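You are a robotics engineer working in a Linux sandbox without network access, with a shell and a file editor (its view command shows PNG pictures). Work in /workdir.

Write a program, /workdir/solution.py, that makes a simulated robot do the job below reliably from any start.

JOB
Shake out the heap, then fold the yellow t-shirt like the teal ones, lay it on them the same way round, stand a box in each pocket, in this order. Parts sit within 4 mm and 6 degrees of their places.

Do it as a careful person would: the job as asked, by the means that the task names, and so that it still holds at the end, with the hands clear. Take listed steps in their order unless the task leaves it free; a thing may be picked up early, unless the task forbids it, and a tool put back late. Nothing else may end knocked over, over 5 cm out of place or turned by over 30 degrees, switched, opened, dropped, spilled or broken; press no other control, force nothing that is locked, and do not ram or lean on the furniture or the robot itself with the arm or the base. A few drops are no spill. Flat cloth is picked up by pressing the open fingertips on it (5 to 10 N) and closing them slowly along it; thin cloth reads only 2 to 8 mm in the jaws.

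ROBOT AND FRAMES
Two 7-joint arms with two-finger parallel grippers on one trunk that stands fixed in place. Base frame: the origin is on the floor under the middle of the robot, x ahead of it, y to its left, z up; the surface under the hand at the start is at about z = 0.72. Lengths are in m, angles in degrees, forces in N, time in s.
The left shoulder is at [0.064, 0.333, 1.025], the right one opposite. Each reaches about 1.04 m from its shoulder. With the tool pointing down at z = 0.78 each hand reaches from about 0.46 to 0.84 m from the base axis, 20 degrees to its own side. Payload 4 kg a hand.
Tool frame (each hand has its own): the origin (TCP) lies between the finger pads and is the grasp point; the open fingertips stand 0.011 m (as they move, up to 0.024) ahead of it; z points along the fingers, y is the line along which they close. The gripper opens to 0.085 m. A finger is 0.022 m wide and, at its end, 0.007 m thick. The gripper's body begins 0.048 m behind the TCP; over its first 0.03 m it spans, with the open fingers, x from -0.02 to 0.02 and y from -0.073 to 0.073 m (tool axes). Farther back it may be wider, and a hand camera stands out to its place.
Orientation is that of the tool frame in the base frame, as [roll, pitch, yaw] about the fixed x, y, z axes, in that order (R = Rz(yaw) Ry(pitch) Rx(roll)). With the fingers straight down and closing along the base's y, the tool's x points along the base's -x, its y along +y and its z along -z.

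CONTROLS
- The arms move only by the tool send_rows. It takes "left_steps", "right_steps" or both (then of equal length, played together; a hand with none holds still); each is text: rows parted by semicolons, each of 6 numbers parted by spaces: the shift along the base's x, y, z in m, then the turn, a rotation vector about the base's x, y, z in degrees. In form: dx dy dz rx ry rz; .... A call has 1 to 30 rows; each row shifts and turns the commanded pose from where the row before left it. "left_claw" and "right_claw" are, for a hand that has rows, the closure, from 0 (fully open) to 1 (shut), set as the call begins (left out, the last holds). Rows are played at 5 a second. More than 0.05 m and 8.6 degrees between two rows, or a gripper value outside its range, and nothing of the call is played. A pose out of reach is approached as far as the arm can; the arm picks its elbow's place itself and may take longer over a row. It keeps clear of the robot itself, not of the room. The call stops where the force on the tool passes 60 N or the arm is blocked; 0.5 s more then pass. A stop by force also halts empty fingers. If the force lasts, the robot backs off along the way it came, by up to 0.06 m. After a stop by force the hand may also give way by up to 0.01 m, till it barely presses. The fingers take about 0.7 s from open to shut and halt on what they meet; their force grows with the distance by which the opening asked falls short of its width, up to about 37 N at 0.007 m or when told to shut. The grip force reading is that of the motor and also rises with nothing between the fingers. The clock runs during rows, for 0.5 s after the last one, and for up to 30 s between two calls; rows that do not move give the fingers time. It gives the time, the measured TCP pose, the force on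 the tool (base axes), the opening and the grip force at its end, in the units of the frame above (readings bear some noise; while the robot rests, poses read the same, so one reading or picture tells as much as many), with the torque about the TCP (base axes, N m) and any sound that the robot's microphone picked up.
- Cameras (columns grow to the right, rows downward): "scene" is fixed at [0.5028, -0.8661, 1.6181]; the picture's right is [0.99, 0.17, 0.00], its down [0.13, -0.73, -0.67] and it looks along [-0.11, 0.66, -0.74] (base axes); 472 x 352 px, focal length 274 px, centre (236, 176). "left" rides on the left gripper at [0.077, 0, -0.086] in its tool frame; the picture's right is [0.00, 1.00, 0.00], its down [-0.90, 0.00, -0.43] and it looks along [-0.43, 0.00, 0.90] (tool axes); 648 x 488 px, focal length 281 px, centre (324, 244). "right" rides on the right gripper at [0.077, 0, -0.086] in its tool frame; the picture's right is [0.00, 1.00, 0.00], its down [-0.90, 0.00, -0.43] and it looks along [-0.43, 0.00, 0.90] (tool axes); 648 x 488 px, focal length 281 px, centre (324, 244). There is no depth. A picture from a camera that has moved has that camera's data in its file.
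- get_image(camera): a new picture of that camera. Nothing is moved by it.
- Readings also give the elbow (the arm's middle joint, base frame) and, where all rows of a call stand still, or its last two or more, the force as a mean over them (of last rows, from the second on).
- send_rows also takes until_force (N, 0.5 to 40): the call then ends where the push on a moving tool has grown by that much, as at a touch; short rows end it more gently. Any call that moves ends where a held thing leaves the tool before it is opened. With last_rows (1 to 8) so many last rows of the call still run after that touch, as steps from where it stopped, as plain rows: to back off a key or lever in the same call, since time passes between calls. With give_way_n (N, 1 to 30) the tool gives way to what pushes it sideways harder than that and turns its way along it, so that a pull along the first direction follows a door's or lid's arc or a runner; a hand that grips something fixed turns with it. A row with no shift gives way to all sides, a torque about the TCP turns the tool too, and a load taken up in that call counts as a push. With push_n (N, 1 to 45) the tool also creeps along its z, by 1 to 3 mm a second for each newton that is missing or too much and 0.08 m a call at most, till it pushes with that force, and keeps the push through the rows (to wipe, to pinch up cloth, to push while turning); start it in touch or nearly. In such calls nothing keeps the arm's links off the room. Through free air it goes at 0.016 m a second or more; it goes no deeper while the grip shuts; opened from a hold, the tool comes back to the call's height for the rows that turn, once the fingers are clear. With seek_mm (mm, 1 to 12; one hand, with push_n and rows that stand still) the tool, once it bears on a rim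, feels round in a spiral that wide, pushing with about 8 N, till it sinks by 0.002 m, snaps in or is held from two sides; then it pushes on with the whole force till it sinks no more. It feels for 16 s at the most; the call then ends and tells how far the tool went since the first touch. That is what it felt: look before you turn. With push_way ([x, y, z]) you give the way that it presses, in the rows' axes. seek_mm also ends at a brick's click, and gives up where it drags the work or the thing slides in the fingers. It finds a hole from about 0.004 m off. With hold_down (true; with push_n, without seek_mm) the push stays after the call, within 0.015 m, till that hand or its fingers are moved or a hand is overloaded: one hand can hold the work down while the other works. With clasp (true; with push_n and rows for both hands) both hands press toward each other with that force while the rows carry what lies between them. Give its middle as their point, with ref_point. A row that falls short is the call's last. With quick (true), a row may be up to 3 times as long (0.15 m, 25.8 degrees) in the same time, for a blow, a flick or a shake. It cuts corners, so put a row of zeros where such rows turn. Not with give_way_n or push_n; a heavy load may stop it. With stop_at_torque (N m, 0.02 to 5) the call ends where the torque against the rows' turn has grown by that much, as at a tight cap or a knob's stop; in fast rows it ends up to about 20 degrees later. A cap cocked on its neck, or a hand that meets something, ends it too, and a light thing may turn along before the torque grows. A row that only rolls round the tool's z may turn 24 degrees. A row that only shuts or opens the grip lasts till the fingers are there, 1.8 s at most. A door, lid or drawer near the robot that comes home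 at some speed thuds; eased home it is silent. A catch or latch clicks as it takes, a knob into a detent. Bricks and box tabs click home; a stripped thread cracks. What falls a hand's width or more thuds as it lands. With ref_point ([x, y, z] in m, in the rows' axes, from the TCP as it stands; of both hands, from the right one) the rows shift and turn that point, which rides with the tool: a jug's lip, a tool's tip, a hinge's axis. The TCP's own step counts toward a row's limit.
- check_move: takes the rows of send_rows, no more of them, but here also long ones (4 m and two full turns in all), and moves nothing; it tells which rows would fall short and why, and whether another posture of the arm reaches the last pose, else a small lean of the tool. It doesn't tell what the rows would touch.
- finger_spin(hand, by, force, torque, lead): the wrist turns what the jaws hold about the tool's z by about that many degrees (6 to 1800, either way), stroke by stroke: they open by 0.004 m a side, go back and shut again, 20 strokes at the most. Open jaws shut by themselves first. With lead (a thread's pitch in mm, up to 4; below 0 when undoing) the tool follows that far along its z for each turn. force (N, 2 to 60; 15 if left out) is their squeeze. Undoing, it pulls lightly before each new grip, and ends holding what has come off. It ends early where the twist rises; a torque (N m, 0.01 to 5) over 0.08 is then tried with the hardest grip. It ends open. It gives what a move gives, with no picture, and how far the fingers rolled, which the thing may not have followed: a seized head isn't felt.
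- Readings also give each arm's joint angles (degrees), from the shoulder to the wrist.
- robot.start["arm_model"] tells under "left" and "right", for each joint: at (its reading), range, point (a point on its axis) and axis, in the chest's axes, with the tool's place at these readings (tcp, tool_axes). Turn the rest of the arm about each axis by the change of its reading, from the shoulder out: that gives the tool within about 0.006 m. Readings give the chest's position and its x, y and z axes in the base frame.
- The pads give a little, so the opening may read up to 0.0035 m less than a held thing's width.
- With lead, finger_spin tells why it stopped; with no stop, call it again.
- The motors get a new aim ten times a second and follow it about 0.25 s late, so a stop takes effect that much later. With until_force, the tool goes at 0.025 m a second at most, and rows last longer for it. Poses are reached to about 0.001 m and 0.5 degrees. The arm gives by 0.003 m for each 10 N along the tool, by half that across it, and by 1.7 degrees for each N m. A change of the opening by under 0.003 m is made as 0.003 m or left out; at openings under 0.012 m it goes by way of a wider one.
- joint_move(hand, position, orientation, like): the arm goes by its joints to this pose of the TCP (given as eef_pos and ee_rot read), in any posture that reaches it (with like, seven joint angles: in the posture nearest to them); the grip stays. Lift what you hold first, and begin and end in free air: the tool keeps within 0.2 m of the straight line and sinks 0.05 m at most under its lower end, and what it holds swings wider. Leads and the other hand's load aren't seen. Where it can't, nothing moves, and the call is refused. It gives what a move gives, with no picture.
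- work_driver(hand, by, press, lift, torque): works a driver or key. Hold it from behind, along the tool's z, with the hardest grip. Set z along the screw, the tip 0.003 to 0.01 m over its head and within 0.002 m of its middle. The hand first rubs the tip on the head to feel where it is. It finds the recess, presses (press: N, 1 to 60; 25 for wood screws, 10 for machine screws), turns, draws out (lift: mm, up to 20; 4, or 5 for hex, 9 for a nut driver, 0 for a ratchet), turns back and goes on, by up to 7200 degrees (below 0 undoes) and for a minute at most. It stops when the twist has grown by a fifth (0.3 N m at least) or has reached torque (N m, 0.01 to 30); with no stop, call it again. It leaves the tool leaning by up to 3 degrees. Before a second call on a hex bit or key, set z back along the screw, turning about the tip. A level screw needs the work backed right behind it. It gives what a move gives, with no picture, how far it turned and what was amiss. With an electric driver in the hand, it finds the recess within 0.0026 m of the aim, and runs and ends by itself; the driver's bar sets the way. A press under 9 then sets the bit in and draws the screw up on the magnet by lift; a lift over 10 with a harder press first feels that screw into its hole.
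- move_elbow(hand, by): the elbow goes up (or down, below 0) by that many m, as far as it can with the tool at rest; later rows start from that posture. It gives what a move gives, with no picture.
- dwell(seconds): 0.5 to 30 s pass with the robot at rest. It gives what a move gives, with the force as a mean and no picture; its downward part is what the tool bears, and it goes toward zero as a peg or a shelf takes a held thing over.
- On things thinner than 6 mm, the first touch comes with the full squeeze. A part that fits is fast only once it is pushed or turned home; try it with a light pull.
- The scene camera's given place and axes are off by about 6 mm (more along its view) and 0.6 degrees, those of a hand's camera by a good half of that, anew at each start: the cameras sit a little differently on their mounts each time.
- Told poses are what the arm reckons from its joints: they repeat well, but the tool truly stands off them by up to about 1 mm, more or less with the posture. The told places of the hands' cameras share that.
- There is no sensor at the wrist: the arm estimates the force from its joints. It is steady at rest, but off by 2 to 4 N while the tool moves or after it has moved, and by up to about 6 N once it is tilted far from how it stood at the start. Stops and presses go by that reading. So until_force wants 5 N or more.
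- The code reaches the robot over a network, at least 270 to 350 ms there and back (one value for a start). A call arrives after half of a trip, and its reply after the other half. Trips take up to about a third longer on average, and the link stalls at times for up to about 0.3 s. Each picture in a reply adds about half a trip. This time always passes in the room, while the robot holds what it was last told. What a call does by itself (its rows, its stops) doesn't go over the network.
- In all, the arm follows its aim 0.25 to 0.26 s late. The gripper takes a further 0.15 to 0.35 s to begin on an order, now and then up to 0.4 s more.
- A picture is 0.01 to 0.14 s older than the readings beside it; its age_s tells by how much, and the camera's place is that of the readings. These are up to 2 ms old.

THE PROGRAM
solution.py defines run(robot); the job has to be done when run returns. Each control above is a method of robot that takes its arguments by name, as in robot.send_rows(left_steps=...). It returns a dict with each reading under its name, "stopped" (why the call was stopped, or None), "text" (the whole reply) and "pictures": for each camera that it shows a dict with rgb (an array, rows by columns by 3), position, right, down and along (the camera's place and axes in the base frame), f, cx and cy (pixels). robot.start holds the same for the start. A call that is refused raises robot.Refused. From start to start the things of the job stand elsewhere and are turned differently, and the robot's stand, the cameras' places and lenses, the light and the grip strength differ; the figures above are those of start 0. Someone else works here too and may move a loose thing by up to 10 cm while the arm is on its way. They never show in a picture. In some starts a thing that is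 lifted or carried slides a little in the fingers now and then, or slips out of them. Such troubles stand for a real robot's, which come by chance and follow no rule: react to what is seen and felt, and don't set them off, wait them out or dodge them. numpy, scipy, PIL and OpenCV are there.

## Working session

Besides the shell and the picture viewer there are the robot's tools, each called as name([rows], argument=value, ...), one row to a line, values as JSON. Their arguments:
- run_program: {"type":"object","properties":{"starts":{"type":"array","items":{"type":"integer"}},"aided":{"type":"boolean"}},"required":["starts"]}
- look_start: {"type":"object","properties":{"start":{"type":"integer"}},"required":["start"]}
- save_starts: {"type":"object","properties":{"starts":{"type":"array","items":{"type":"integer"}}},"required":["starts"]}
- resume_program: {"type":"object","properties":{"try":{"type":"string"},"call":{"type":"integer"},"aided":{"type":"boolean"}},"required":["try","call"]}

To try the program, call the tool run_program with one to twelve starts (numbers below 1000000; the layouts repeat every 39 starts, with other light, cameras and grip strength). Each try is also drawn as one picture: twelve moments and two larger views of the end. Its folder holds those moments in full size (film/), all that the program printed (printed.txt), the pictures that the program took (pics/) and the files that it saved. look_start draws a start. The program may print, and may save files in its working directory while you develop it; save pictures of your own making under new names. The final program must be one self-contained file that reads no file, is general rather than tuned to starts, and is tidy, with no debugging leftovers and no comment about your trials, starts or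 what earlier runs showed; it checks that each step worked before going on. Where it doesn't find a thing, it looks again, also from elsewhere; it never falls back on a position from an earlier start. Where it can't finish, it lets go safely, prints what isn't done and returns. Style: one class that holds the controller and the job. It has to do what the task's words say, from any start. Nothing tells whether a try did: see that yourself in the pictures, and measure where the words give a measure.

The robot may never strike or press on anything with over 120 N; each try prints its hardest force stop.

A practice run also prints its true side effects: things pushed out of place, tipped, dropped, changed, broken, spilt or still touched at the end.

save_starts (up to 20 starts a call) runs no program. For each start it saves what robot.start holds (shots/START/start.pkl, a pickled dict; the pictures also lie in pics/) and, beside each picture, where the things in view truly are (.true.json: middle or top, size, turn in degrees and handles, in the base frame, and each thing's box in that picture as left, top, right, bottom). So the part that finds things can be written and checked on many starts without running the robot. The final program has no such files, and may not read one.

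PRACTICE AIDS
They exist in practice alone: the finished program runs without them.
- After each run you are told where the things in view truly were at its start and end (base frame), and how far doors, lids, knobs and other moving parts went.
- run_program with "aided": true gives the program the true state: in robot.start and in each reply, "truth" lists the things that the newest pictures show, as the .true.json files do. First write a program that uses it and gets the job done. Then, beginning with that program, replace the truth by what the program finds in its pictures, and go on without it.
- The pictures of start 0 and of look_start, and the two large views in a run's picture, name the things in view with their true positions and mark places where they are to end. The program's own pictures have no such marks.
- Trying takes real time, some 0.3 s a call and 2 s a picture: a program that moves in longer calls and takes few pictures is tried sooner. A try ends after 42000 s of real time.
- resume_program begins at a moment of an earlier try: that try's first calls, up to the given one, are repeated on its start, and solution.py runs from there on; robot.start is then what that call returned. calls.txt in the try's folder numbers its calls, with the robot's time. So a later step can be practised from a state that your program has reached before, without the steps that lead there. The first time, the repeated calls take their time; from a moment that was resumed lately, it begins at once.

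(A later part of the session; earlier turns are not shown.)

```bash
cd /workdir/dev; python3 en.py 033 5 7 9 13 16 26 31 11 21 27 2>&1 | tail -3; cat en.py; cat pk.py; cat fv.py
```

```text
    k=ks[w]; im,px=canvas(J,pic(J,near(k,'right')),[t[0]+.057,t[1]+.002,.784],.15,.3/n); im=cv2.resize(im,(n,n))
      ~~^^^
IndexError: list index out of range
from off import *
# en.py run starts [which] [px]: top and side view on the pile
J=mod('a_core.py').Job(NS(start={})); ims=[]; w=int(sys.argv[3]) if len(sys.argv)>3 else -1; n=int(sys.argv[4]) if len(sys.argv)>4 else 400
for s in sys.argv[2].split(','):
    run=f'{sys.argv[1]}_start{s}'; S=shots(run); t=tray(int(s)); L=open(f'../runs/{run}/log.txt').read().split('\n')
    near=lambda k,c='':S[min((q for q in S if c in S[q]),key=lambda q:abs(q-k))]
    ks=[int(l.split()[0][1:]) for l in L if 'on pile' in l]
    if not ks: continue
    k=ks[w]; im,px=canvas(J,pic(J,near(k,'right')),[t[0]+.057,t[1]+.002,.784],.15,.3/n); im=cv2.resize(im,(n,n))
    for a,b in ((.1145,.0945),): cv2.rectangle(im,px((t[0]+.057+a,t[1]+.002+b)),px((t[0]+.057-a,t[1]+.002-b)),(255,0,0),1)
    cv2.putText(im,s,(2,14),0,.5,(0,0,200),1); ims.append(im)
    p=pic(J,near(k+2,'left')); c=J.project(p,np.array([t[0]+.057,t[1],.78])); ims.append(cv2.resize(cv2.getRectSubPix(p.rgb[:,:,::-1].copy(),(270,270),(float(c[0]),float(c[1]))),(n,n),interpolation=cv2.INTER_CUBIC))
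grid(ims,4 if n>330 else 6)
from off import *
# pk.py run starts : the peek pictures
ims=[]; J=mod('a_core.py').Job(NS(start={}))
for s in sys.argv[2].split(','):
    run=f'{sys.argv[1]}_start{s}'; S=shots(run); t=tray(int(s))
    ks=[int(l.split()[0][1:]) for l in open(f'../runs/{run}/log.txt') if 'peek' in l][:5]; r=[]
    for k in ks:
        im=cv2.imread(S[k])
        if 'scene' in S[k]:
            c=J.project(pic(J,S[k]),np.array([t[0]-.04,t[1],.93])); im=cv2.getRectSubPix(im,(120,100),(float(c[0]),float(c[1])))
        else: im=im[60:440,100:556]
        im=cv2.resize(im,(312,260),interpolation=cv2.INTER_AREA); cv2.putText(im,f'{s} #{k}',(2,12),0,.45,(0,0,255),1); r.append(im)
    ims+=r+[r[0]*0]*(5-len(r))
grid(ims,5)
from off import *
import re
# fv.py run starts [which round: 0 first, -1 last] : flat, side1, side2, packet, spun, on pile (top), side view
J=mod('a_core.py').Job(NS(start={})); ims=[]; n=int(sys.argv[4]) if len(sys.argv)>4 else 260; which=int(sys.argv[3]) if len(sys.argv)>3 else 0
for s in sys.argv[2].split(','):
    run=f'{sys.argv[1]}_start{s}'; S=shots(run); t=tray(int(s)); L=open(f'../runs/{run}/log.txt').read().split('\n'); r=[]
    near=lambda k,c='':S[min((q for q in S if c in S[q]),key=lambda q:abs(q-k))]
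    st=[i for i,l in enumerate(L) if 'flat lack' in l and ' u+ ' in L[i+1]] or [0]; i0=st[which]; L=L[i0:min([i for i,l in enumerate(L) if i>i0 and ' state ' in l]+[len(L)])]
    ks=sorted({int(l.split()[0][1:]) for l in L if ' u+ ' in l or ' packet ' in l})[:5]
    for k in ks:
        p=pic(J,near(k,'left')); sh=J.patch(p,J.is_yellow,np.array([t[0]+0.05,t[1]+0.45,0.722]),0.7); h=.26 if sh.area>.055 else .16
        r.append(cv2.resize(canvas(J,p,sh.centre,h,h/n)[0],(n,n),interpolation=cv2.INTER_AREA))
    r+=[np.zeros((n,n,3),'u1')]*(5-len(r))
    for k in [int(l.split()[0][1:]) for l in L if 'on pile' in l][:1]:
        r.append(cv2.resize(canvas(J,pic(J,near(k,'right')),[t[0]+.057,t[1],.78],.16,.001)[0],(n,n),interpolation=cv2.INTER_AREA))
        p=pic(J,near(k+2,'left')); c=J.project(p,np.array([t[0]+.057,t[1],.78])); r.append(cv2.resize(cv2.getRectSubPix(p.rgb[:,:,::-1].copy(),(250,250),(float(c[0]),float(c[1]))),(n,n),interpolation=cv2.INTER_AREA))
    r[0]=r[0].copy(); cv2.putText(r[0],s,(2,12),0,.45,(0,0,200),1); ims+=r+[r[0]*0]*(7-len(r))
grid(ims,7)
```

```bash
cd /workdir; grep -n "" runs/033_start7/log.txt | sed -n '/#259/,/#335/p' | cut -c1-260 | grep -v "sits\|pic "; echo; sed -n '/#311 /,/#370/p' runs/033_start13/log.txt | cut -c1-260 | grep -v "sits\|pic "
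```

```text
115:  #259 !! ['right hand out of reach, approached as far as the arm can']  [-49, 14, -32, 87, 8, 80, -8] [41, 0, -10, 145, 30, 34, -75]
116:reset right [ 41.   0. -10. 145.  30.  34. -75.]
117:box [ 0.44  -0.68   0.736] tilt 90 share 0.93 err [ 0.5  0.4 -1.2] yaw 0 truetilt 90 cost 139 None 0.048 [443, -697, 747, 100, 0, 19] [368, -705, 769, 30, 0, -72]
118:box [ 0.637 -0.583  0.754] tilt 5 share 0.91 err [ 1.8  0.4 -1. ] yaw 0 truetilt 9 cost 12 2 0.048 [640, -584, 780, 110, 5, 9] [299, -380, 779, -180, 0, 6]
119:  #275 !! [] stopped in row 3 (right hand): the force on the tool passed its limit at 156 N (the readin [-49, 14, -32, 87, 8, 80, -8] [-19, 66, 25, 35, -24, 92, -38]
120:a move was stopped: stopped in row 3 (right hand): the force on the tool passed its limit at 156 N (the readings are from after the stop); the commanded pose is now the measured one
121:  #276 !! [] stopped in row 2 (right hand): the arm was blocked (hand on something outside); the comman [-49, 14, -32, 87, 8, 80, -8] [-19, 65, 24, 36, -24, 94, -37]
122:#280 t=691 pockets [-0.0001  0.0001  0.      0.0586] 0.85
126:  #294 !! ['right hand out of reach, approached as far as the arm can']  [-49, 14, -32, 87, 8, 80, -8] [86, 0, 39, 145, 30, 33, -86]
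127:reset right [ 86.   0.  39. 145.  30.  33. -86.]
128:box [ 0.441 -0.68   0.736] tilt 89 share 0.91 err [ 0.5  0.2 -1.2] yaw 0 truetilt 90 cost 139 None 0.048 [443, -697, 747, 100, -1, 18] [367, -704, 769, 30, 0, -72]
129:box [ 0.637 -0.583  0.754] tilt 5 share 0.91 err [ 1.8  0.2 -1.4] yaw -1 truetilt 9 cost 13 2 0.048 [640, -585, 779, 110, 5, 9] [299, -380, 779, -180, 0, 6]
130:  #310 !! [] stopped in row 3 (right hand): the force on the tool passed its limit at 80 N (the reading [-49, 14, -32, 87, 7, 80, -8] [-20, 64, 21, 37, -21, 90, -38]
131:a move was stopped: stopped in row 3 (right hand): the force on the tool passed its limit at 80 N (the readings are from after the stop); the commanded pose is now the measured one
132:  #314 !! ['right hand out of reach, approached as far as the arm can']  [-49, 14, -32, 87, 7, 81, -8] [-70, 21, -104, 145, 53, 47, -106]
133:reset right [ -70.   21. -104.  145.   53.   47. -106.]
134:#316 t=783 pockets [ 0.0001 -0.0001 -0.0003 -0.0165] 0.82
138:reset right [-92. -75. -64. 121. -53.  98. -33.]
139:  #330 !! ['right hand out of reach, approached as far as the arm can']  [-49, 14, -32, 87, 7, 80, -8] [21, 0, -20, 145, 28, 29, -78]
140:reset right [ 21.   0. -20. 145.  28.  29. -78.]
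141:box [ 0.44  -0.679  0.736] tilt 89 share 0.91 err [ 0.5  0.5 -1.1] yaw 0 truetilt 90 cost 139 None 0.048 [443, -697, 747, 100, 0, 18] [368, -705, 769, 30, 0, -72]
142:box [ 0.636 -0.583  0.754] tilt 8 share 0.93 err [ 0.7 -0.1 -1.3] yaw 0 truetilt 9 cost 13 2 0.048 [639, -582, 779, -69, -8, 3] [299, -380, 779, -180, 0, 6]
143:#347 t=862 hover [-0.3 -0.6  0.2] 1.00 | r [649, -581, 831, -69, -8, 3] F[-1, 0, 0] gap 0.0641 j[4, 4, 130, 76]
144:#353 t=871 held [-1.6  0.2  1.4] [-0.  2.  0.] 0.90 err [-1.3 -0.   2. ] tilt 10/9 | r [643, -583, 804, -69, -8, 3] F[-2, 0, 0] gap 0.0467 j[4, 5, 130, 72]
145:#356 t=880 held [ 1.2 -0.4 -1.2] [-1.  0. -1.] 0.73 err [ 0.  -0.1  1.9] tilt 1/2 | r [302, -380, 815, -180, 0, 8] F[0, -1, -1] gap 0.0467 j[26, -16, 29, 32]
146:#356 t=880 rim [ 0.4  0.1  0.9 79.7] 0.68 | r [302, -380, 815, -180, 0, 8] F[0, -1, -1] gap 0.0467 j[26, -16, 29, 32]
147:#359 t=886 held [-1.  -0.1 -0.3] [ 0. -5.  0.] 0.81 err [-0.7  0.2  1.9] tilt 5/4 | r [301, -381, 780, 180, -1, 9] F[0, 0, 3] gap 0.0467 j[22, -23, 36, 26]
148:#359 t=886 above 0.0006 off 0.0019 turn 5 0.81 | r [301, -381, 780, 180, -1, 9] F[0, 0, 3] gap 0.0467 j[22, -23, 36, 26]
149:reset right [ 84.  22.  62. 132.   2.  44. -82.]
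150:reset right [ -98.   63. -101.  123.   42.   75.   -8.]
151:#367 t=909 pockets [ 0.      0.0002  0.0002 -0.0421] 0.76
156:box [ 0.44  -0.68   0.736] tilt 89 share 0.94 err [ 0.2  0.2 -1.4] yaw 0 truetilt 90 cost 138 None 0.048 [444, -698, 747, 100, 2, 24] [413, -701, 770, 60, 0, -66]
157:#384 t=940 hover [ 0.7 -0.2  0.2] 0.97 | r [445, -697, 797, 100, 2, 24] F[-1, 0, 1] gap 0.0641 j[17, -23, -19, 86]
158:#390 t=949 held [-2.4 -1.   1.2] [ 0. -2. -0.] 0.80 err [ 0.4 -1.2  2.3] tilt 92/90 | r [445, -699, 771, 100, 2, 24] F[-1, 0, -1] gap 0.0467 j[16, -24, -19, 83]
159:#393 t=957 held [-2.2  0.1 -0.2] [0. 0. 0.] 0.97 err [-2.5 -1.5  1.9] tilt 0/1 | r [412, -700, 808, 60, 0, -68] F[-2, 0, -2] gap 0.0467 j[74, -16, -92, 48]
160:reset right [ 90.  24.  72. 132.  -3.  46. -58.]
161:reset right [-103.   65. -103.  126.   44.   72.   -7.]
162:#402 t=984 pockets [-0.0001 -0.0001  0.0001  0.0184] 0.77
167:box [ 0.406 -0.709  0.75 ] tilt 1 share 0.98 err [-0.6  0.5 -1.1] yaw 0 truetilt 0 cost 16 4 0.048 [407, -709, 776, -120, -2, 0] [298, -460, 779, -180, 0, 0]
168:#419 t=1011 hover [ 0.4 -0.5 -0.2] 1.00 | r [408, -709, 826, -120, -2, 0] F[-1, 0, 1] gap 0.0641 j[-3, 4, 105, 52]
169:#425 t=1020 held [-1.5  0.2  1.3] [-1.  2.  0.] 0.90 err [-1.9  0.1  2.7] tilt 2/1 | r [408, -710, 801, -119, -2, 0] F[-1, 0, 0] gap 0.0467 j[-3, 4, 105, 48]
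170:#428 t=1026 held [ 0.6 -0.2 -0.4] [-1.  0. -1.] 0.83 err [-0.7 -0.2  2.3] tilt 1/2 | r [300, -461, 817, -180, -1, 2] F[-1, 0, 0] gap 0.0467 j[13, -11, 40, 27]
171:#428 t=1026 rim [ 0.1  0.   0.1 75.4] 0.89 | r [300, -461, 817, -180, -1, 2] F[-1, 0, 0] gap 0.0467 j[13, -11, 40, 27]
172:#431 t=1032 held [ 0.1 -0.1 -0.7] [ 1. -1.  0.] 0.67 err [-0.   0.3  2. ] tilt 1/3 | r [300, -461, 780, 180, -2, 2] F[0, 0, 0] gap 0.0467 j[10, -16, 45, 19]
173:#431 t=1032 above 0.0004 off 0.0011 turn 1 0.67 | r [300, -461, 780, 180, -2, 2] F[0, 0, 0] gap 0.0467 j[10, -16, 45, 19]
174:  #436 !! ['right hand out of reach, approached as far as the arm can']  [-48, 14, -31, 87, 7, 80, -8] [-63, 12, -90, 145, 47, 39, -102]
175:reset right [ -63.   12.  -90.  145.   47.   39. -102.]
176:#438 t=1056 pockets [ 0.      0.     -0.0002  0.0919] 0.83
182:BOXES
184:#440 t=1060 on pile [-7. -7.  4.  0.]
186:#443 t=1074 badge 0.70
187:#443 t=1074 packet [ 0.518 -0.378  0.779] 1 L=0.205 W=0.188 filled=0.96 u=-0.001 d=0.041 room=-0.002
188:DONE
189:#443 t=1074 end
190:real 1798870277.9661305

  #311 !! ['right hand out of reach, approached as far as the arm can']  [-25, 18, 15, 80, -5, 82, 4] [-101, -5, -24, 145, -24, 38, 40]
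reset right [-101.   -5.  -24.  145.  -24.   38.   40.]
  #314 !! ['right hand out of reach, approached as far as the arm can']  [-25, 18, 15, 80, -5, 82, 4] [-58, 25, -86, 145, 50, 62, -143]
reset right [ -58.   25.  -86.  145.   50.   62. -143.]
box [ 0.261 -0.519  0.737] tilt 89 share 0.92 err [ 0.   0.2 -0.4] yaw 0 truetilt 90 cost 286 None 0.048 [256, -533, 749, 69, 2, 5] [452, -610, 766, 120, 0, -84]
#321 t=792 hover [ 0.3 -0.4 -0.5] 1.00 | r [258, -533, 799, 69, 2, 5] F[0, 1, -2] gap 0.0640 j[2, -10, -51, 26]
#327 t=800 held [-1.6 -0.5  4. ] [ 2. -5. -0.] 0.87 err [-0.8 -0.4  3. ] tilt 94/91 | r [257, -533, 773, 69, 2, 6] F[0, 0, -2] gap 0.0473 j[1, -12, -49, 21]
  #329 !! [] stopped in row 3 (right hand): the arm was blocked (forearm on something outside); the com [-25, 18, 15, 80, -5, 82, 4] [56, 115, 63, 135, -34, -22, -93]
a move was stopped: stopped in row 3 (right hand): the arm was blocked (forearm on something outside); the commanded pose is now the measured one
#338 t=829 pockets [-0.0003  0.      0.      0.015 ] 0.79
reset right [ 65.  37.  94.  91. -17.  97. -89.]
reset right [ 74. -43.  92. 127.  38.  85.  54.]
box [ 0.261 -0.52   0.736] tilt 88 share 0.95 err [-0.1 -0.5 -0.8] yaw 0 truetilt 90 cost 299 None 0.048 [256, -535, 748, 70, 1, 5] [452, -610, 766, 120, 0, -84]
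#357 t=876 hover [ 0.2 -0.2  0.1] 1.00 | r [256, -534, 798, 70, 1, 5] F[0, -1, -1] gap 0.0644 j[-2, -7, -53, 24]
#363 t=884 held [-0.4 -0.2  1.6] [ 1. -4.  0.] 0.83 err [-0.4 -0.3  2.2] tilt 93/90 | r [257, -534, 774, 70, 1, 5] F[1, 0, -2] gap 0.0469 j[-2, -8, -52, 19]
  #364 !! [] stopped in row 25 (right hand): the arm was blocked (forearm on something outside); the co [-25, 18, 15, 80, -5, 82, 4] [56, 114, 60, 134, -33, -24, -94]
a move was stopped: stopped in row 25 (right hand): the arm was blocked (forearm on something outside); the commanded pose is now the measured one
#373 t=911 pockets [ 0.0004 -0.0001 -0.0002 -0.0463] 0.87
reset right [ 78. -38.  93.  86.  20.  93.  60.]
reset right [-109.  -65.  -73.  140.  -31.   66.  -40.]
  #387 !! ['right hand out of reach, approached as far as the arm can']  [-25, 18, 15, 80, -5, 82, 4] [-5, 13, -30, 145, 32, 53, -139]
reset right [  -5.   13.  -30.  145.   32.   53. -139.]
box [ 0.261 -0.521  0.737] tilt 89 share 0.92 err [-0.   0.4 -0.1] yaw 0 truetilt 90 cost 285 None 0.048 [256, -535, 749, 70, 1, 5] [452, -610, 766, 120, 0, -84]
#394 t=978 hover [ 0.1 -0.5 -0.7] 1.00 | r [257, -534, 799, 70, 1, 5] F[0, 2, -2] gap 0.0644 j[-4, -5, -55, 25]
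#400 t=987 held [-1.8 -0.4  3.3] [ 2. -4. -0.] 0.87 err [-0.9 -0.9  2.9] tilt 94/90 | r [256, -535, 774, 71, 1, 5] F[1, 1, -2] gap 0.0473 j[-4, -6, -54, 20]
  #402 !! [] stopped in row 3 (right hand): the arm was blocked (forearm on something outside); the com [-25, 18, 15, 80, -5, 82, 4] [58, 116, 65, 135, -25, -21, -102]
a move was stopped: stopped in row 3 (right hand): the arm was blocked (forearm on something outside); the commanded pose is now the measured one
reset right [ -71.   78. -112.  130.   53.   81.   10.]
#412 t=1026 pockets [-0.0004  0.0003  0.0002  0.0093] 0.80
reset right [ 75. -51.  87. 128.  38.  94.  46.]
box [ 0.26  -0.522  0.736] tilt 90 share 0.97 err [ 0.4  0.  -0.8] yaw 0 truetilt 90 cost 299 None 0.048 [256, -536, 748, 71, 1, 6] [452, -610, 766, 120, 0, -84]
#430 t=1070 hover [ 0.  -0.4 -0.3] 1.00 | r [256, -537, 799, 71, 1, 6] F[1, 0, -1] gap 0.0644 j[1, -13, -45, 26]
#436 t=1078 held [-1.6 -0.4  3.3] [ 1. -4. -0.] 0.87 err [-1.   0.1  3.5] tilt 95/91 | r [256, -537, 774, 71, 1, 6] F[2, 1, -3] gap 0.0469 j[1, -14, -44, 21]
  #437 !! [] stopped in row 25 (right hand): the arm was blocked (forearm on something outside); the co [-25, 18, 15, 80, -5, 82, 4] [54, 112, 59, 135, -42, -28, -86]
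a move was stopped: stopped in row 25 (right hand): the arm was blocked (forearm on something outside); the commanded pose is now the measured one
#446 t=1107 pockets [-0.0001 -0.0001 -0.0002 -0.0466] 0.81
reset right [ 10.  30.  63.  73. -33.  91.  33.]
box [ 0.26  -0.523  0.735] tilt 90 share 0.98 err [ 0.7  0.2 -1.7] yaw 0 truetilt 90 cost 303 None 0.048 [255, -537, 747, 72, 1, 6] [452, -610, 766, 120, 0, -84]
#464 t=1141 hover [ 0.  -1.   0.8] 1.00 | r [256, -537, 797, 72, 0, 6] F[1, 0, -1] gap 0.0640 j[8, -20, -37, 26]
#470 t=1150 held [-1.8 -0.4  1.1] [ 0. -3. -0.] 0.90 err [-0.7 -0.6  2.2] tilt 93/90 | r [255, -538, 772, 71, 0, 6] F[1, 0, -2] gap 0.0469 j[6, -22, -34, 21]
#473 t=1157 held [-0.9  0.2  0.1] [-1. -1. -0.] 0.93 err [-2.1 -0.2  2.9] tilt 1/3 | r [450, -608, 803, 120, 0, -87] F[1, 3, -3] gap 0.0469 j[52, -52, -74, -36]
  #474 !! [] stopped in row 7 (right hand): the arm was blocked; the commanded pose is now the measured [-25, 18, 15, 80, -5, 82, 4] [50, 111, 51, 131, -55, -34, -73]
  #475 !! [] stopped in row 2 (right hand): the arm was blocked; the commanded pose is now the measured [-25, 18, 15, 80, -5, 82, 4] [50, 111, 51, 131, -55, -34, -73]
#477 t=1163 held [-0.2  0.2  0.2] [0. 0. 0.] 0.93 err [-2.  -0.4  2.8] tilt 0/3 | r [451, -609, 804, 120, -1, -88] F[2, 2, -3] gap 0.0469 j[52, -52, -73, -36]
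  #478 !! [] stopped in row 6 (right hand): the arm was blocked (forearm on something outside); the com [-25, 18, 15, 80, -5, 82, 4] [50, 111, 51, 132, -55, -35, -73]
  #479 !! [] stopped in row 3 (right hand): the arm was blocked (forearm on something outside); the com [-25, 18, 15, 80, -5, 82, 4] [50, 111, 51, 131, -56, -35, -73]
#481 t=1168 held [-0.2  0.1 -0.2] [ 0. -0. -0.] 0.90 err [-1.5 -0.8  2.8] tilt 0/3 | r [451, -608, 804, 120, 0, -87] F[2, 2, -2] gap 0.0469 j[52, -52, -73, -36]
  #482 !! [] stopped in row 6 (right hand): the arm was blocked; the commanded pose is now the measured [-25, 18, 15, 80, -5, 82, 4] [49, 110, 50, 131, -55, -35, -73]
  #483 !! [] stopped in row 2 (right hand): the arm was blocked; the commanded pose is now the measured [-25, 18, 15, 80, -5, 82, 4] [50, 111, 50, 131, -56, -35, -73]
#485 t=1174 held [ 0.1 -0.3  0.1] [-0. -0.  0.] 0.90 err [-1.9 -0.1  2.8] tilt 0/4 | r [450, -608, 804, 120, -1, -88] F[2, 3, -2] gap 0.0469 j[52, -53, -74, -37]
  #486 !! [] stopped in row 6 (right hand): the arm was blocked (forearm on something outside); the com [-25, 18, 15, 80, -5, 82, 4] [50, 110, 50, 131, -56, -35, -73]
  #487 !! [] stopped in row 2 (right hand): the arm was blocked; the commanded pose is now the measured [-25, 18, 15, 80, -5, 82, 4] [48, 109, 51, 133, -54, -37, -74]
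#489 t=1180 held [0.  0.1 0.1] [0. 1. 0.] 0.90 err [-1.7  0.1  2.5] tilt 1/4 | r [450, -608, 805, 120, -1, -88] F[1, 1, -3] gap 0.0469 j[52, -54, -73, -37]
  #490 !! [] stopped in row 7 (right hand): the arm was blocked (forearm on something outside); the com [-25, 18, 15, 80, -5, 82, 4] [49, 110, 50, 131, -56, -35, -72]
  #491 !! [] stopped in row 2 (right hand): the arm was blocked; the commanded pose is now the measured [-25, 18, 15, 80, -5, 82, 4] [49, 110, 50, 131, -56, -35, -72]
the box would not go down into its place
#500 t=1208 pockets [ 0.0005  0.0003 -0.     -0.0437] 0.82
reset right [ 79. -42.  86.  87.  26.  93.  84.]
box [ 0.258 -0.525  0.736] tilt 87 share 0.96 err [ 0.2 -0.3 -0.8] yaw 0 truetilt 90 cost 286 None 0.048 [254, -539, 749, 72, 2, 4] [452, -610, 766, 120, 0, -84]
#518 t=1252 hover [ 0.4 -0.2  0.1] 1.00 | r [257, -539, 799, 72, 2, 4] F[0, 2, -1] gap 0.0640 j[22, -26, -32, 28]
#524 t=1261 held [-1.3 -0.4  1.6] [ 1. -5. -0.] 0.73 err [-0.6 -0.8  2.9] tilt 92/90 | r [256, -539, 773, 71, 2, 4] F[1, 0, -2] gap 0.0473 j[18, -30, -29, 23]
#527 t=1269 held [-0.6 -0.  -0.3] [ 0. -0.  1.] 0.77 err [-1.9 -0.2  2.3] tilt 1/3 | r [450, -607, 802, 119, 0, -89] F[2, 3, -2] gap 0.0473 j[51, -60, -66, -35]
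  #528 !! [] stopped in row 6 (right hand): the arm was blocked (hand on something outside); the comman [-25, 18, 15, 80, -5, 82, 4] [48, 108, 51, 132, -60, -35, -65]
  #529 !! [] stopped in row 5 (right hand): the arm was blocked (hand on something outside); the comman [-25, 18, 15, 80, -5, 82, 4] [50, 109, 51, 130, -64, -33, -64]
#531 t=1276 held [-0.6 -0.1  0.7] [ 0. -1. -0.] 0.83 err [-2.1 -0.9  3.3] tilt 1/4 | r [451, -607, 802, 119, 1, -89] F[1, 2, -2] gap 0.0469 j[51, -61, -65, -35]
  #532 !! [] stopped in row 5 (right hand): the arm was blocked (forearm on something outside); the com [-25, 18, 15, 80, -5, 82, 4] [50, 110, 51, 130, -64, -33, -63]
  #533 !! [] stopped in row 3 (right hand): the arm was blocked (forearm on something outside); the com [-25, 18, 15, 80, -5, 82, 4] [50, 110, 51, 130, -65, -33, -63]
#535 t=1281 held [ 0.2  0.2 -0.2] [ 0. -0.  0.] 0.83 err [-2.1 -0.1  2.8] tilt 0/4 | r [451, -607, 802, 119, 0, -90] F[2, 2, -1] gap 0.0469 j[51, -63, -64, -35]
  #536 !! [] stopped in row 4 (right hand): the arm was blocked (forearm on something outside); the com [-25, 18, 15, 80, -5, 82, 4] [50, 110, 51, 130, -65, -33, -62]
< truncated lines 126-173 >
...-0.] 0.80 err [-1.9 -0.7  3.6] tilt 0/4 | r [452, -608, 802, 119, 0, -88] F[1, 3, -2] gap 0.0465 j[44, -62, -59, -47]
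  #659 !! [] stopped in row 6 (right hand): the arm was blocked (hand on something outside); the comman [-25, 18, 15, 80, -5, 82, 4] [43, 103, 44, 130, -66, -46, -58]
  #660 !! [] stopped in row 3 (right hand): the arm was blocked (hand on something outside); the comman [-25, 18, 15, 80, -5, 82, 4] [43, 103, 44, 130, -67, -46, -58]
the box would not go down into its place
reset right [102.  20.  61. 128.   1.  52. -40.]
#670 t=1549 pockets [ 0.0012 -0.0008  0.0003  0.1442] 0.85
reset right [ 75. -63.  76. 126.  43. 103.  37.]
box [ 0.257 -0.531  0.737] tilt 88 share 0.96 err [-0.  -0.1 -0.4] yaw 0 truetilt 90 cost 281 None 0.048 [253, -545, 749, 72, 2, 5] [454, -610, 766, 120, 0, -84]
#688 t=1592 hover [ 0.5 -0.7 -0.1] 1.00 | r [255, -545, 799, 72, 2, 5] F[1, 0, -1] gap 0.0640 j[4, -11, -46, 27]
#694 t=1601 held [-1.4 -0.1  2.6] [ 2. -5. -0.] 0.90 err [-0.8 -0.5  3.1] tilt 94/91 | r [254, -546, 774, 72, 2, 5] F[1, 1, -2] gap 0.0473 j[3, -13, -44, 22]
  #695 !! [] stopped in row 25 (right hand): the arm was blocked (forearm on something outside); the co [-25, 18, 15, 80, -5, 82, 4] [55, 113, 60, 134, -41, -25, -86]
a move was stopped: stopped in row 25 (right hand): the arm was blocked (forearm on something outside); the commanded pose is now the measured one
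#704 t=1632 pockets [-0.      0.0002 -0.0002  0.0537] 0.83
reset right [  4.  34.  67.  69. -41. 100.  53.]
box [ 0.257 -0.532  0.736] tilt 90 share 0.92 err [ 0.4  0.2 -1. ] yaw 0 truetilt 90 cost 282 None 0.048 [253, -546, 748, 73, 1, 6] [454, -610, 766, 120, 0, -84]
#722 t=1668 hover [ 0.2 -0.1 -0.3] 1.00 | r [253, -546, 798, 72, 1, 6] F[0, 0, 0] gap 0.0640 j[24, -32, -22, 30]
#728 t=1677 held [ 0.3 -0.7  2.5] [ 1. -3.  0.] 0.80 err [-0.8 -0.8  3.5] tilt 94/90 | r [253, -546, 773, 72, 1, 6] F[2, 1, -2] gap 0.0469 j[20, -36, -18, 26]
#731 t=1685 held [-1.2  0.5 -0.1] [-0.  0.  0.] 0.87 err [-2.3  0.   2.7] tilt 0/3 | r [452, -606, 801, 119, 0, -87] F[2, 3, -1] gap 0.0469 j[43, -62, -57, -49]
  #732 !! [] stopped in row 7 (right hand): the arm was blocked (hand on something outside); the comman [-25, 18, 15, 80, -5, 82, 4] [40, 101, 42, 130, -66, -49, -57]
  #733 !! [] stopped in row 4 (right hand): the arm was blocked (hand on something outside); the comman [-25, 18, 15, 80, -5, 82, 4] [40, 101, 42, 130, -66, -49, -56]
#735 t=1691 held [ 0.2 -0.2 -0.2] [-0. -0. -0.] 0.83 err [-2.1 -0.9  3.1] tilt 0/4 | r [453, -607, 801, 119, 0, -87] F[2, 2, -2] gap 0.0469 j[43, -62, -57, -50]
  #736 !! [] stopped in row 8 (right hand): the arm was blocked (hand on something outside); the comman [-25, 18, 15, 80, -5, 82, 4] [40, 101, 41, 130, -65, -50, -58]
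  #737 !! [] stopped in row 4 (right hand): the arm was blocked (hand on something outside); the comman [-25, 18, 15, 80, -5, 82, 4] [40, 101, 42, 130, -66, -49, -57]
#739 t=1697 held [-0.3  0.4 -0.2] [-0. -0.  0.] 0.83 err [-1.9 -0.4  3.2] tilt 0/4 | r [454, -608, 800, 120, 0, -88] F[1, 1, -2] gap 0.0469 j[43, -62, -58, -50]
  #740 !! [] stopped in row 7 (right hand): the arm was blocked (hand on something outside); the comman [-25, 18, 15, 80, -5, 82, 4] [40, 101, 41, 130, -65, -50, -58]
  #741 !! [] stopped in row 4 (right hand): the arm was blocked (hand on something outside); the comman [-25, 18, 15, 80, -5, 82, 4] [40, 101, 42, 130, -66, -50, -57]
#743 t=1702 held [-0.2 -0.1  0.1] [ 0. -0. -0.] 0.93 err [-2.2 -0.7  2.8] tilt 0/4 | r [454, -608, 802, 120, 0, -88] F[1, 1, -2] gap 0.0469 j[43, -61, -59, -51]
  #744 !! [] stopped in row 7 (right hand): the arm was blocked (hand on something outside); the comman [-25, 18, 15, 80, -5, 82, 4] [40, 100, 42, 132, -63, -50, -58]
  #745 !! [] stopped in row 7 (right hand): the arm was blocked (hand on something outside); the comman [-25, 18, 15, 80, -5, 82, 4] [40, 101, 42, 130, -66, -50, -57]
#747 t=1710 held [ 0.4 -0.3 -0.2] [0. 0. 0.] 0.87 err [-2.  -0.3  3.4] tilt 1/4 | r [453, -607, 801, 120, -1, -87] F[2, 2, -1] gap 0.0469 j[42, -61, -59, -51]
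  #748 !! [] stopped in row 7 (right hand): the arm was blocked (hand on something outside); the comman [-25, 18, 15, 80, -5, 82, 4] [40, 101, 42, 130, -65, -50, -57]
  #749 !! [] stopped in row 4 (right hand): the arm was blocked (hand on something outside); the comman [-25, 18, 15, 80, -5, 82, 4] [40, 101, 42, 130, -66, -50, -57]
the box would not go down into its place
reset right [ 99.  23.  66. 125.  -9.  54. -41.]
#759 t=1743 pockets [ 0.0007 -0.0005 -0.      0.0949] 0.94
box [ 0.256 -0.535  0.736] tilt 89 share 0.98 err [-0.2  0.3 -0.8] yaw 0 truetilt 90 cost 281 None 0.048 [252, -549, 748, 73, 3, 6] [455, -610, 766, 120, 0, -84]
#776 t=1777 hover [ 0.5 -0.4  0.1] 1.00 | r [254, -550, 799, 73, 3, 6] F[0, 0, -1] gap 0.0640 j[24, -27, -28, 33]
#782 t=1786 held [-2.  -0.4  3.7] [ 2. -4. -0.] 0.80 err [-1.2 -0.4  3. ] tilt 94/90 | r [253, -551, 774, 72, 3, 6] F[0, 0, -3] gap 0.0473 j[20, -31, -24, 28]
#785 t=1794 held [-0.4  0.4 -0.7] [-0.  0. -0.] 0.73 err [-1.9 -0.2  3.4] tilt 1/4 | r [452, -606, 803, 118, 0, -88] F[2, 1, -1] gap 0.0473 j[49, -61, -61, -37]
  #786 !! [] stopped in row 7 (right hand): the arm was blocked (hand on something outside); the comman [-25, 18, 15, 80, -5, 82, 4] [48, 106, 49, 129, -66, -36, -60]
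  #787 !! [] stopped in row 4 (right hand): the arm was blocked (hand on something outside); the comman [-25, 18, 15, 80, -5, 82, 4] [48, 107, 49, 129, -67, -35, -60]
#789 t=1799 held [-0.5 -0.  -0.3] [-0. -0. -1.] 0.83 err [-1.8 -0.4  2.8] tilt 0/4 | r [454, -605, 802, 118, 0, -88] F[1, 2, -1] gap 0.0473 j[49, -62, -62, -38]
  #790 !! [] stopped in row 7 (right hand): the arm was blocked (hand on something outside); the comman [-25, 18, 15, 80, -5, 82, 4] [48, 107, 48, 129, -65, -36, -61]
  #791 !! [] stopped in row 4 (right hand): the arm was blocked (hand on something outside); the comman [-25, 18, 15, 80, -5, 82, 4] [48, 107, 48, 130, -66, -36, -61]
#793 t=1805 held [0.1 0.1 0.2] [-1. -0.  0.] 0.80 err [-1.9 -0.2  3.4] tilt 1/4 | r [454, -607, 803, 118, -1, -88] F[1, 2, -1] gap 0.0473 j[49, -61, -62, -38]
  #794 !! [] stopped in row 6 (right hand): the arm was blocked (hand on something outside); the comman [-25, 18, 15, 80, -5, 82, 4] [48, 107, 48, 129, -66, -36, -60]
  #795 !! [] stopped in row 4 (right hand): the arm was blocked (hand on something outside); the comman [-25, 18, 15, 80, -5, 82, 4] [48, 107, 49, 130, -68, -36, -59]
#797 t=1811 held [-0.1 -0.5  0.3] [ 0. -0. -0.] 0.80 err [-2.1 -0.4  2.9] tilt 0/4 | r [454, -606, 802, 119, 0, -88] F[1, 2, -2] gap 0.0473 j[49, -62, -62, -38]
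  #798 !! [] stopped in row 6 (right hand): the arm was blocked (hand on something outside); the comman [-25, 18, 15, 80, -5, 82, 4] [47, 107, 48, 130, -65, -38, -62]
  #799 !! [] stopped in row 4 (right hand): the arm was blocked (hand on something outside); the comman [-25, 18, 15, 80, -5, 82, 4] [48, 107, 48, 130, -67, -37, -60]
#801 t=1816 held [ 0.2  0.3 -0.4] [-0.  0.  0.] 0.90 err [-2.  -0.6  2.8] tilt 0/4 | r [455, -606, 802, 119, 0, -88] F[2, 1, -2] gap 0.0473 j[49, -61, -63, -39]
  #802 !! [] stopped in row 6 (right hand): the arm was blocked (hand on something outside); the comman [-25, 18, 15, 80, -5, 82, 4] [47, 107, 48, 130, -64, -38, -62]
  #803 !! [] stopped in row 4 (right hand): the arm was blocked (hand on something outside); the comman [-25, 18, 15, 80, -5, 82, 4] [47, 107, 48, 130, -66, -38, -61]
the box would not go down into its place
reset right [ -80.   65. -103.  133.   45.   64.    9.]
#813 t=1850 pockets [ 2.300e-03 -1.000e-03  1.000e-04  2.995e-01] 0.79
box [ 0.256 -0.536  0.736] tilt 89 share 0.98 err [ 0.3 -0.4 -1.3] yaw 0 truetilt 90 cost 276 None 0.048 [252, -551, 748, 72, 1, 5] [457, -610, 766, 120, 0, -84]
#830 t=1884 hover [-0.  -0.5  0.5] 1.00 | r [254, -551, 798, 73, 1, 5] F[0, 1, -1] gap 0.0644 j[2, -11, -44, 26]
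#836 t=1892 held [-2.1  0.1  1.6] [ 1. -4. -0.] 0.90 err [-0.2 -0.5  2.9] tilt 93/90 | r [253, -551, 773, 72, 1, 6] F[1, 0, -2] gap 0.0469 j[1, -13, -42, 21]
#839 t=1900 held [-0.8  0.2 -0.7] [-1. -1. -0.] 0.87 err [-2.3 -0.4  3.2] tilt 0/3 | r [457, -606, 804, 119, -1, -88] F[2, 3, -1] gap 0.0469 j[58, -46, -82, -26]
  #840 !! [] stopped in row 3 (right hand): the arm was blocked (forearm on something outside); the com [-25, 18, 15, 80, -5, 82, 4] [54, 114, 58, 132, -47, -25, -82]
  #841 !! [] stopped in row 3 (right hand): the arm was blocked (forearm on something outside); the com [-25, 18, 15, 80, -5, 82, 4] [54, 114, 58, 132, -47, -24, -82]
#843 t=1905 held [-0.3 -0.3  0.6] [ 0. -0.  0.] 0.87 err [-2.2 -0.8  3. ] tilt 1/4 | r [459, -604, 805, 120, -1, -88] F[0, 2, -1] gap 0.0469 j[58, -46, -82, -26]
  #844 !! [] stopped in row 2 (right hand): the arm was blocked (forearm on something outside); the com [-25, 18, 15, 80, -5, 82, 4] [54, 114, 58, 132, -47, -26, -82]
  #845 !! [] stopped in row 3 (right hand): the arm was blocked (forearm on something outside); the com [-25, 18, 15, 80, -5, 82, 4] [54, 114, 58, 132, -48, -26, -82]
#847 t=1910 held [ 0.4 -0.1 -0.4] [-0. -0. -0.] 0.83 err [-2.1 -0.3  2.6] tilt 1/4 | r [457, -605, 807, 119, -1, -89] F[2, 1, -1] gap 0.0469 j[58, -47, -81, -25]
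  #848 !! [] stopped in row 2 (right hand): the arm was blocked (forearm on something outside); the com [-25, 18, 15, 80, -5, 82, 4] [55, 114, 58, 132, -47, -25, -81]
  #849 !! [] stopped in row 3 (right hand): the arm was blocked (forearm on something outside); the com [-25, 18, 15, 80, -5, 82, 4] [55, 114, 58, 132, -48, -24, -81]
#851 t=1914 held [-0.1  0.4  0.2] [ 0.  0. -0.] 0.90 err [-1.9 -0.   2.7] tilt 1/4 | r [460, -602, 805, 120, -1, -89] F[1, 2, 0] gap 0.0469 j[57, -47, -82, -27]
  #852 !! [] stopped in row 2 (right hand): the arm was blocked (forearm on something outside); the com [-25, 18, 15, 80, -5, 82, 4] [54, 114, 57, 132, -47, -27, -82]
  #853 !! [] stopped in row 3 (right hand): the arm was blocked (forearm on something outside); the com [-25, 18, 15, 80, -5, 82, 4] [54, 114, 57, 132, -48, -26, -82]
#855 t=1919 held [-0.1  0.1  0. ] [ 0. -0.  0.] 0.90 err [-2.   0.   2.9] tilt 1/4 | r [459, -603, 806, 120, -1, -89] F[2, 2, -1] gap 0.0469 j[57, -48, -81, -26]
  #856 !! [] stopped in row 2 (right hand): the arm was blocked (forearm on something outside); the com [-25, 18, 15, 80, -5, 82, 4] [55, 114, 58, 132, -48, -26, -81]
  #857 !! [] stopped in row 3 (right hand): the arm was blocked (forearm on something outside); the com [-25, 18, 15, 80, -5, 82, 4] [55, 114, 58, 132, -49, -26, -81]
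the box would not go down into its place
#866 t=1944 pockets [-2.000e-04  1.200e-03 -1.000e-04 -1.917e-01] 0.89
box [ 0.257 -0.539  0.737] tilt 87 share 0.93 err [-0.4 -0.4 -0.4] yaw 0 truetilt 90 cost 225 None 0.048 [252, -555, 749, 72, 1, 10] [457, -549, 767, 120, 0, -78]
reset right [ -2.  37.  79. 124. -43.  67.  -2.]
#884 t=1983 hover [ 0.5  0.1 -0.5] 1.00 | r [253, -553, 800, 72, 1, 10] F[1, 0, -1] gap 0.0640 j[-15, 0, -54, 30]
#890 t=1992 held [-0.2 -0.5  2.3] [ 1. -5.  0.] 0.90 err [-1.  -1.   2.7] tilt 93/90 | r [253, -555, 774, 72, 1, 10] F[1, -1, -2] gap 0.0469 j[-15, 3, -56, 26]
#893 t=2000 held [-1.4  0.4  0.3] [ 0. -0. -0.] 0.83 err [-2.2 -0.6  3. ] tilt 0/3 | r [454, -546, 803, 119, 0, -83] F[1, 2, -1] gap 0.0469 j[62, -14, -110, -13]
  #894 !! [] stopped in row 8 (right hand): the arm was blocked (forearm on something outside); the com [-25, 18, 15, 80, -5, 82, 4] [68, 116, 60, 133, -17, -12, -111]
  #895 !! [] stopped in row 5 (right hand): the arm was blocked (forearm on something outside); the com [-25, 18, 15, 80, -5, 82, 4] [69, 117, 60, 130, -18, -8, -111]
  #896 !! [] stopped in row 1 (right hand): the arm was blocked; the commanded pose is now the measured [-25, 18, 15, 80, -5, 82, 4] [69, 117, 60, 130, -18, -8, -111]
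a move was stopped: stopped in row 1 (right hand): the arm was blocked; the commanded pose is now the measured one
  #904 !! ['right hand out of reach, approached as far as the arm can']  [-25, 18, 15, 80, -5, 82, 4] [-61, 19, -102, 145, 49, 37, -59]
reset right [ -61.   19. -102.  145.   49.   37.  -59.]
#906 t=2037 pockets [ 4.000e-04  4.600e-03 -0.000e+00 -6.725e-01] 0.85
box [ 0.256 -0.542  0.737] tilt 90 share 0.95 err [-0.1 -0.  -0.3] yaw 0 truetilt 90 cost 206 None 0.048 [251, -558, 748, 72, 2, 12] [458, -547, 767, 120, 0, -78]
#923 t=2069 hover [ 0.2 -0.5 -0.5] 1.00 | r [252, -559, 798, 72, 2, 12] F[1, 1, -1] gap 0.0644 j[6, -19, -32, 36]
#929 t=2077 held [-1.8 -0.4  3.6] [ 2. -3. -0.] 0.93 err [-1.  -0.2  3.6] tilt 94/91 | r [252, -559, 773, 72, 2, 13] F[1, 1, -3] gap 0.0473 j[5, -21, -30, 32]
#932 t=2085 held [-1.2  0.1 -0. ] [-0. -0. -0.] 0.83 err [-2.4 -0.2  3.3] tilt 1/3 | r [456, -544, 806, 118, 0, -81] F[2, 1, -1] gap 0.0473 j[59, -38, -81, -17]
  #933 !! [] stopped in row 8 (right hand): the arm was blocked (hand on something outside); the comman [-25, 18, 15, 80, -5, 82, 4] [65, 109, 57, 132, -42, -14, -83]
  #934 !! [] stopped in row 2 (right hand): the arm was blocked (hand on something outside); the comman [-25, 18, 15, 80, -5, 82, 4] [65, 109, 57, 132, -43, -14, -83]
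#936 t=2091 held [ 0.1  0.2 -0.3] [0. 1. 0.] 0.93 err [-1.8 -0.1  2.8] tilt 1/4 | r [456, -545, 805, 118, 0, -82] F[2, 2, -1] gap 0.0473 j[58, -39, -81, -18]
  #938 !! [] stopped in row 2 (right hand): the arm was blocked (hand on something outside); the comman [-25, 18, 15, 80, -5, 82, 4] [64, 108, 57, 131, -42, -14, -82]
  #941 !! ['right hand out of reach, approached as far as the arm can']  [-25, 18, 15, 80, -5, 82, 4] [-13, 68, -40, 145, -72, -117, -9]
reset right [ -13.   68.  -40.  145.  -72. -117.   -9.]
#945 t=2120 pockets [ 0.0002 -0.     -0.0004  0.0637] 0.90
reset right [  22.   19.   15.  141.   72.   31. -133.]
box [ 0.46  -0.559  0.751] tilt 0 share 0.92 err [ 0.4 -0.1 -0.3] yaw 0 truetilt 0 cost 19 4 0.048 [461, -560, 777, 114, 0, 6] [304, -304, 778, 179, 0, 6]
#963 t=2155 hover [-0.5  0.3 -1.6] 1.00 | r [461, -560, 826, 114, 0, 6] F[1, 0, -1] gap 0.0644 j[-1, -3, -32, 51]
#969 t=2163 held [-1.  -0.4  3.4] [ 0.  3. -0.] 0.83 err [-0.8 -0.3  2.9] tilt 3/0 | r [461, -560, 801, 114, 0, 6] F[1, 1, -2] gap 0.0469 j[-1, -3, -32, 48]
#972 t=2169 held [ 0.7  0.6 -0.9] [-0. -1.  0.] 0.77 err [-0.3  0.1  1.9] tilt 1/3 | r [307, -304, 818, 179, 0, 9] F[1, 1, -2] gap 0.0469 j[-17, 11, -19, 34]
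#972 t=2169 rim [-2.200e+00 -0.000e+00  3.000e-01  4.114e+02] 0.48 | r [307, -304, 818, 179, 0, 9] F[1, 1, -2] gap 0.0469 j[-17, 11, -19, 34]
#975 t=2175 held [-0.3 -0.2 -0.7] [ 0. -1.  0.] 0.76 err [-1.   0.1  1.7] tilt 1/1 | r [304, -304, 782, 180, 0, 8] F[1, 1, 1] gap 0.0469 j[-14, 15, -22, 24]
#975 t=2175 above 0.0004 off 0.0008 turn 1 0.76 | r [304, -304, 782, 180, 0, 8] F[1, 1, 1] gap 0.0469 j[-14, 15, -22, 24]
#981 t=2187 pockets [-0.0001  0.0002 -0.0001 -0.0473] 0.79
BOXES
FAILED the shirt does not cover the pile
#983 t=2191 end
real 1798871758.0823295
```

```bash
cd /workdir/dev; python3 fv.py 033 5,7,9,13,16,26 0 270; cp a.png a1.png; python3 fv.py 033 31,11,2,21,27 0 270; cp a.png a2.png; grep -h "on pile" ../runs/033_start{5,7,9,13,16,26,31,11,21,27}/log.txt | cut -c1-60 | awk 'NR%2==1'
```

```text
#111 t=309 on pile [-0. -4.  2.  8.]
#114 t=322 on pile [-8. -8.  5.  1.]
#112 t=310 on pile [-0. -7. 10.  5.]
#113 t=331 on pile [ 13. -14.  10.   8.]
#299 t=631 on pile [  7. -13.   1.  -3.]
#360 t=793 on pile [16. -8. -6. 21.]
#110 t=318 on pile [-10.  -0.  16.  10.]
#115 t=317 on pile [ 22. -25.  -8.  12.]
#115 t=325 on pile [ 1. -7. -2.  7.]
```

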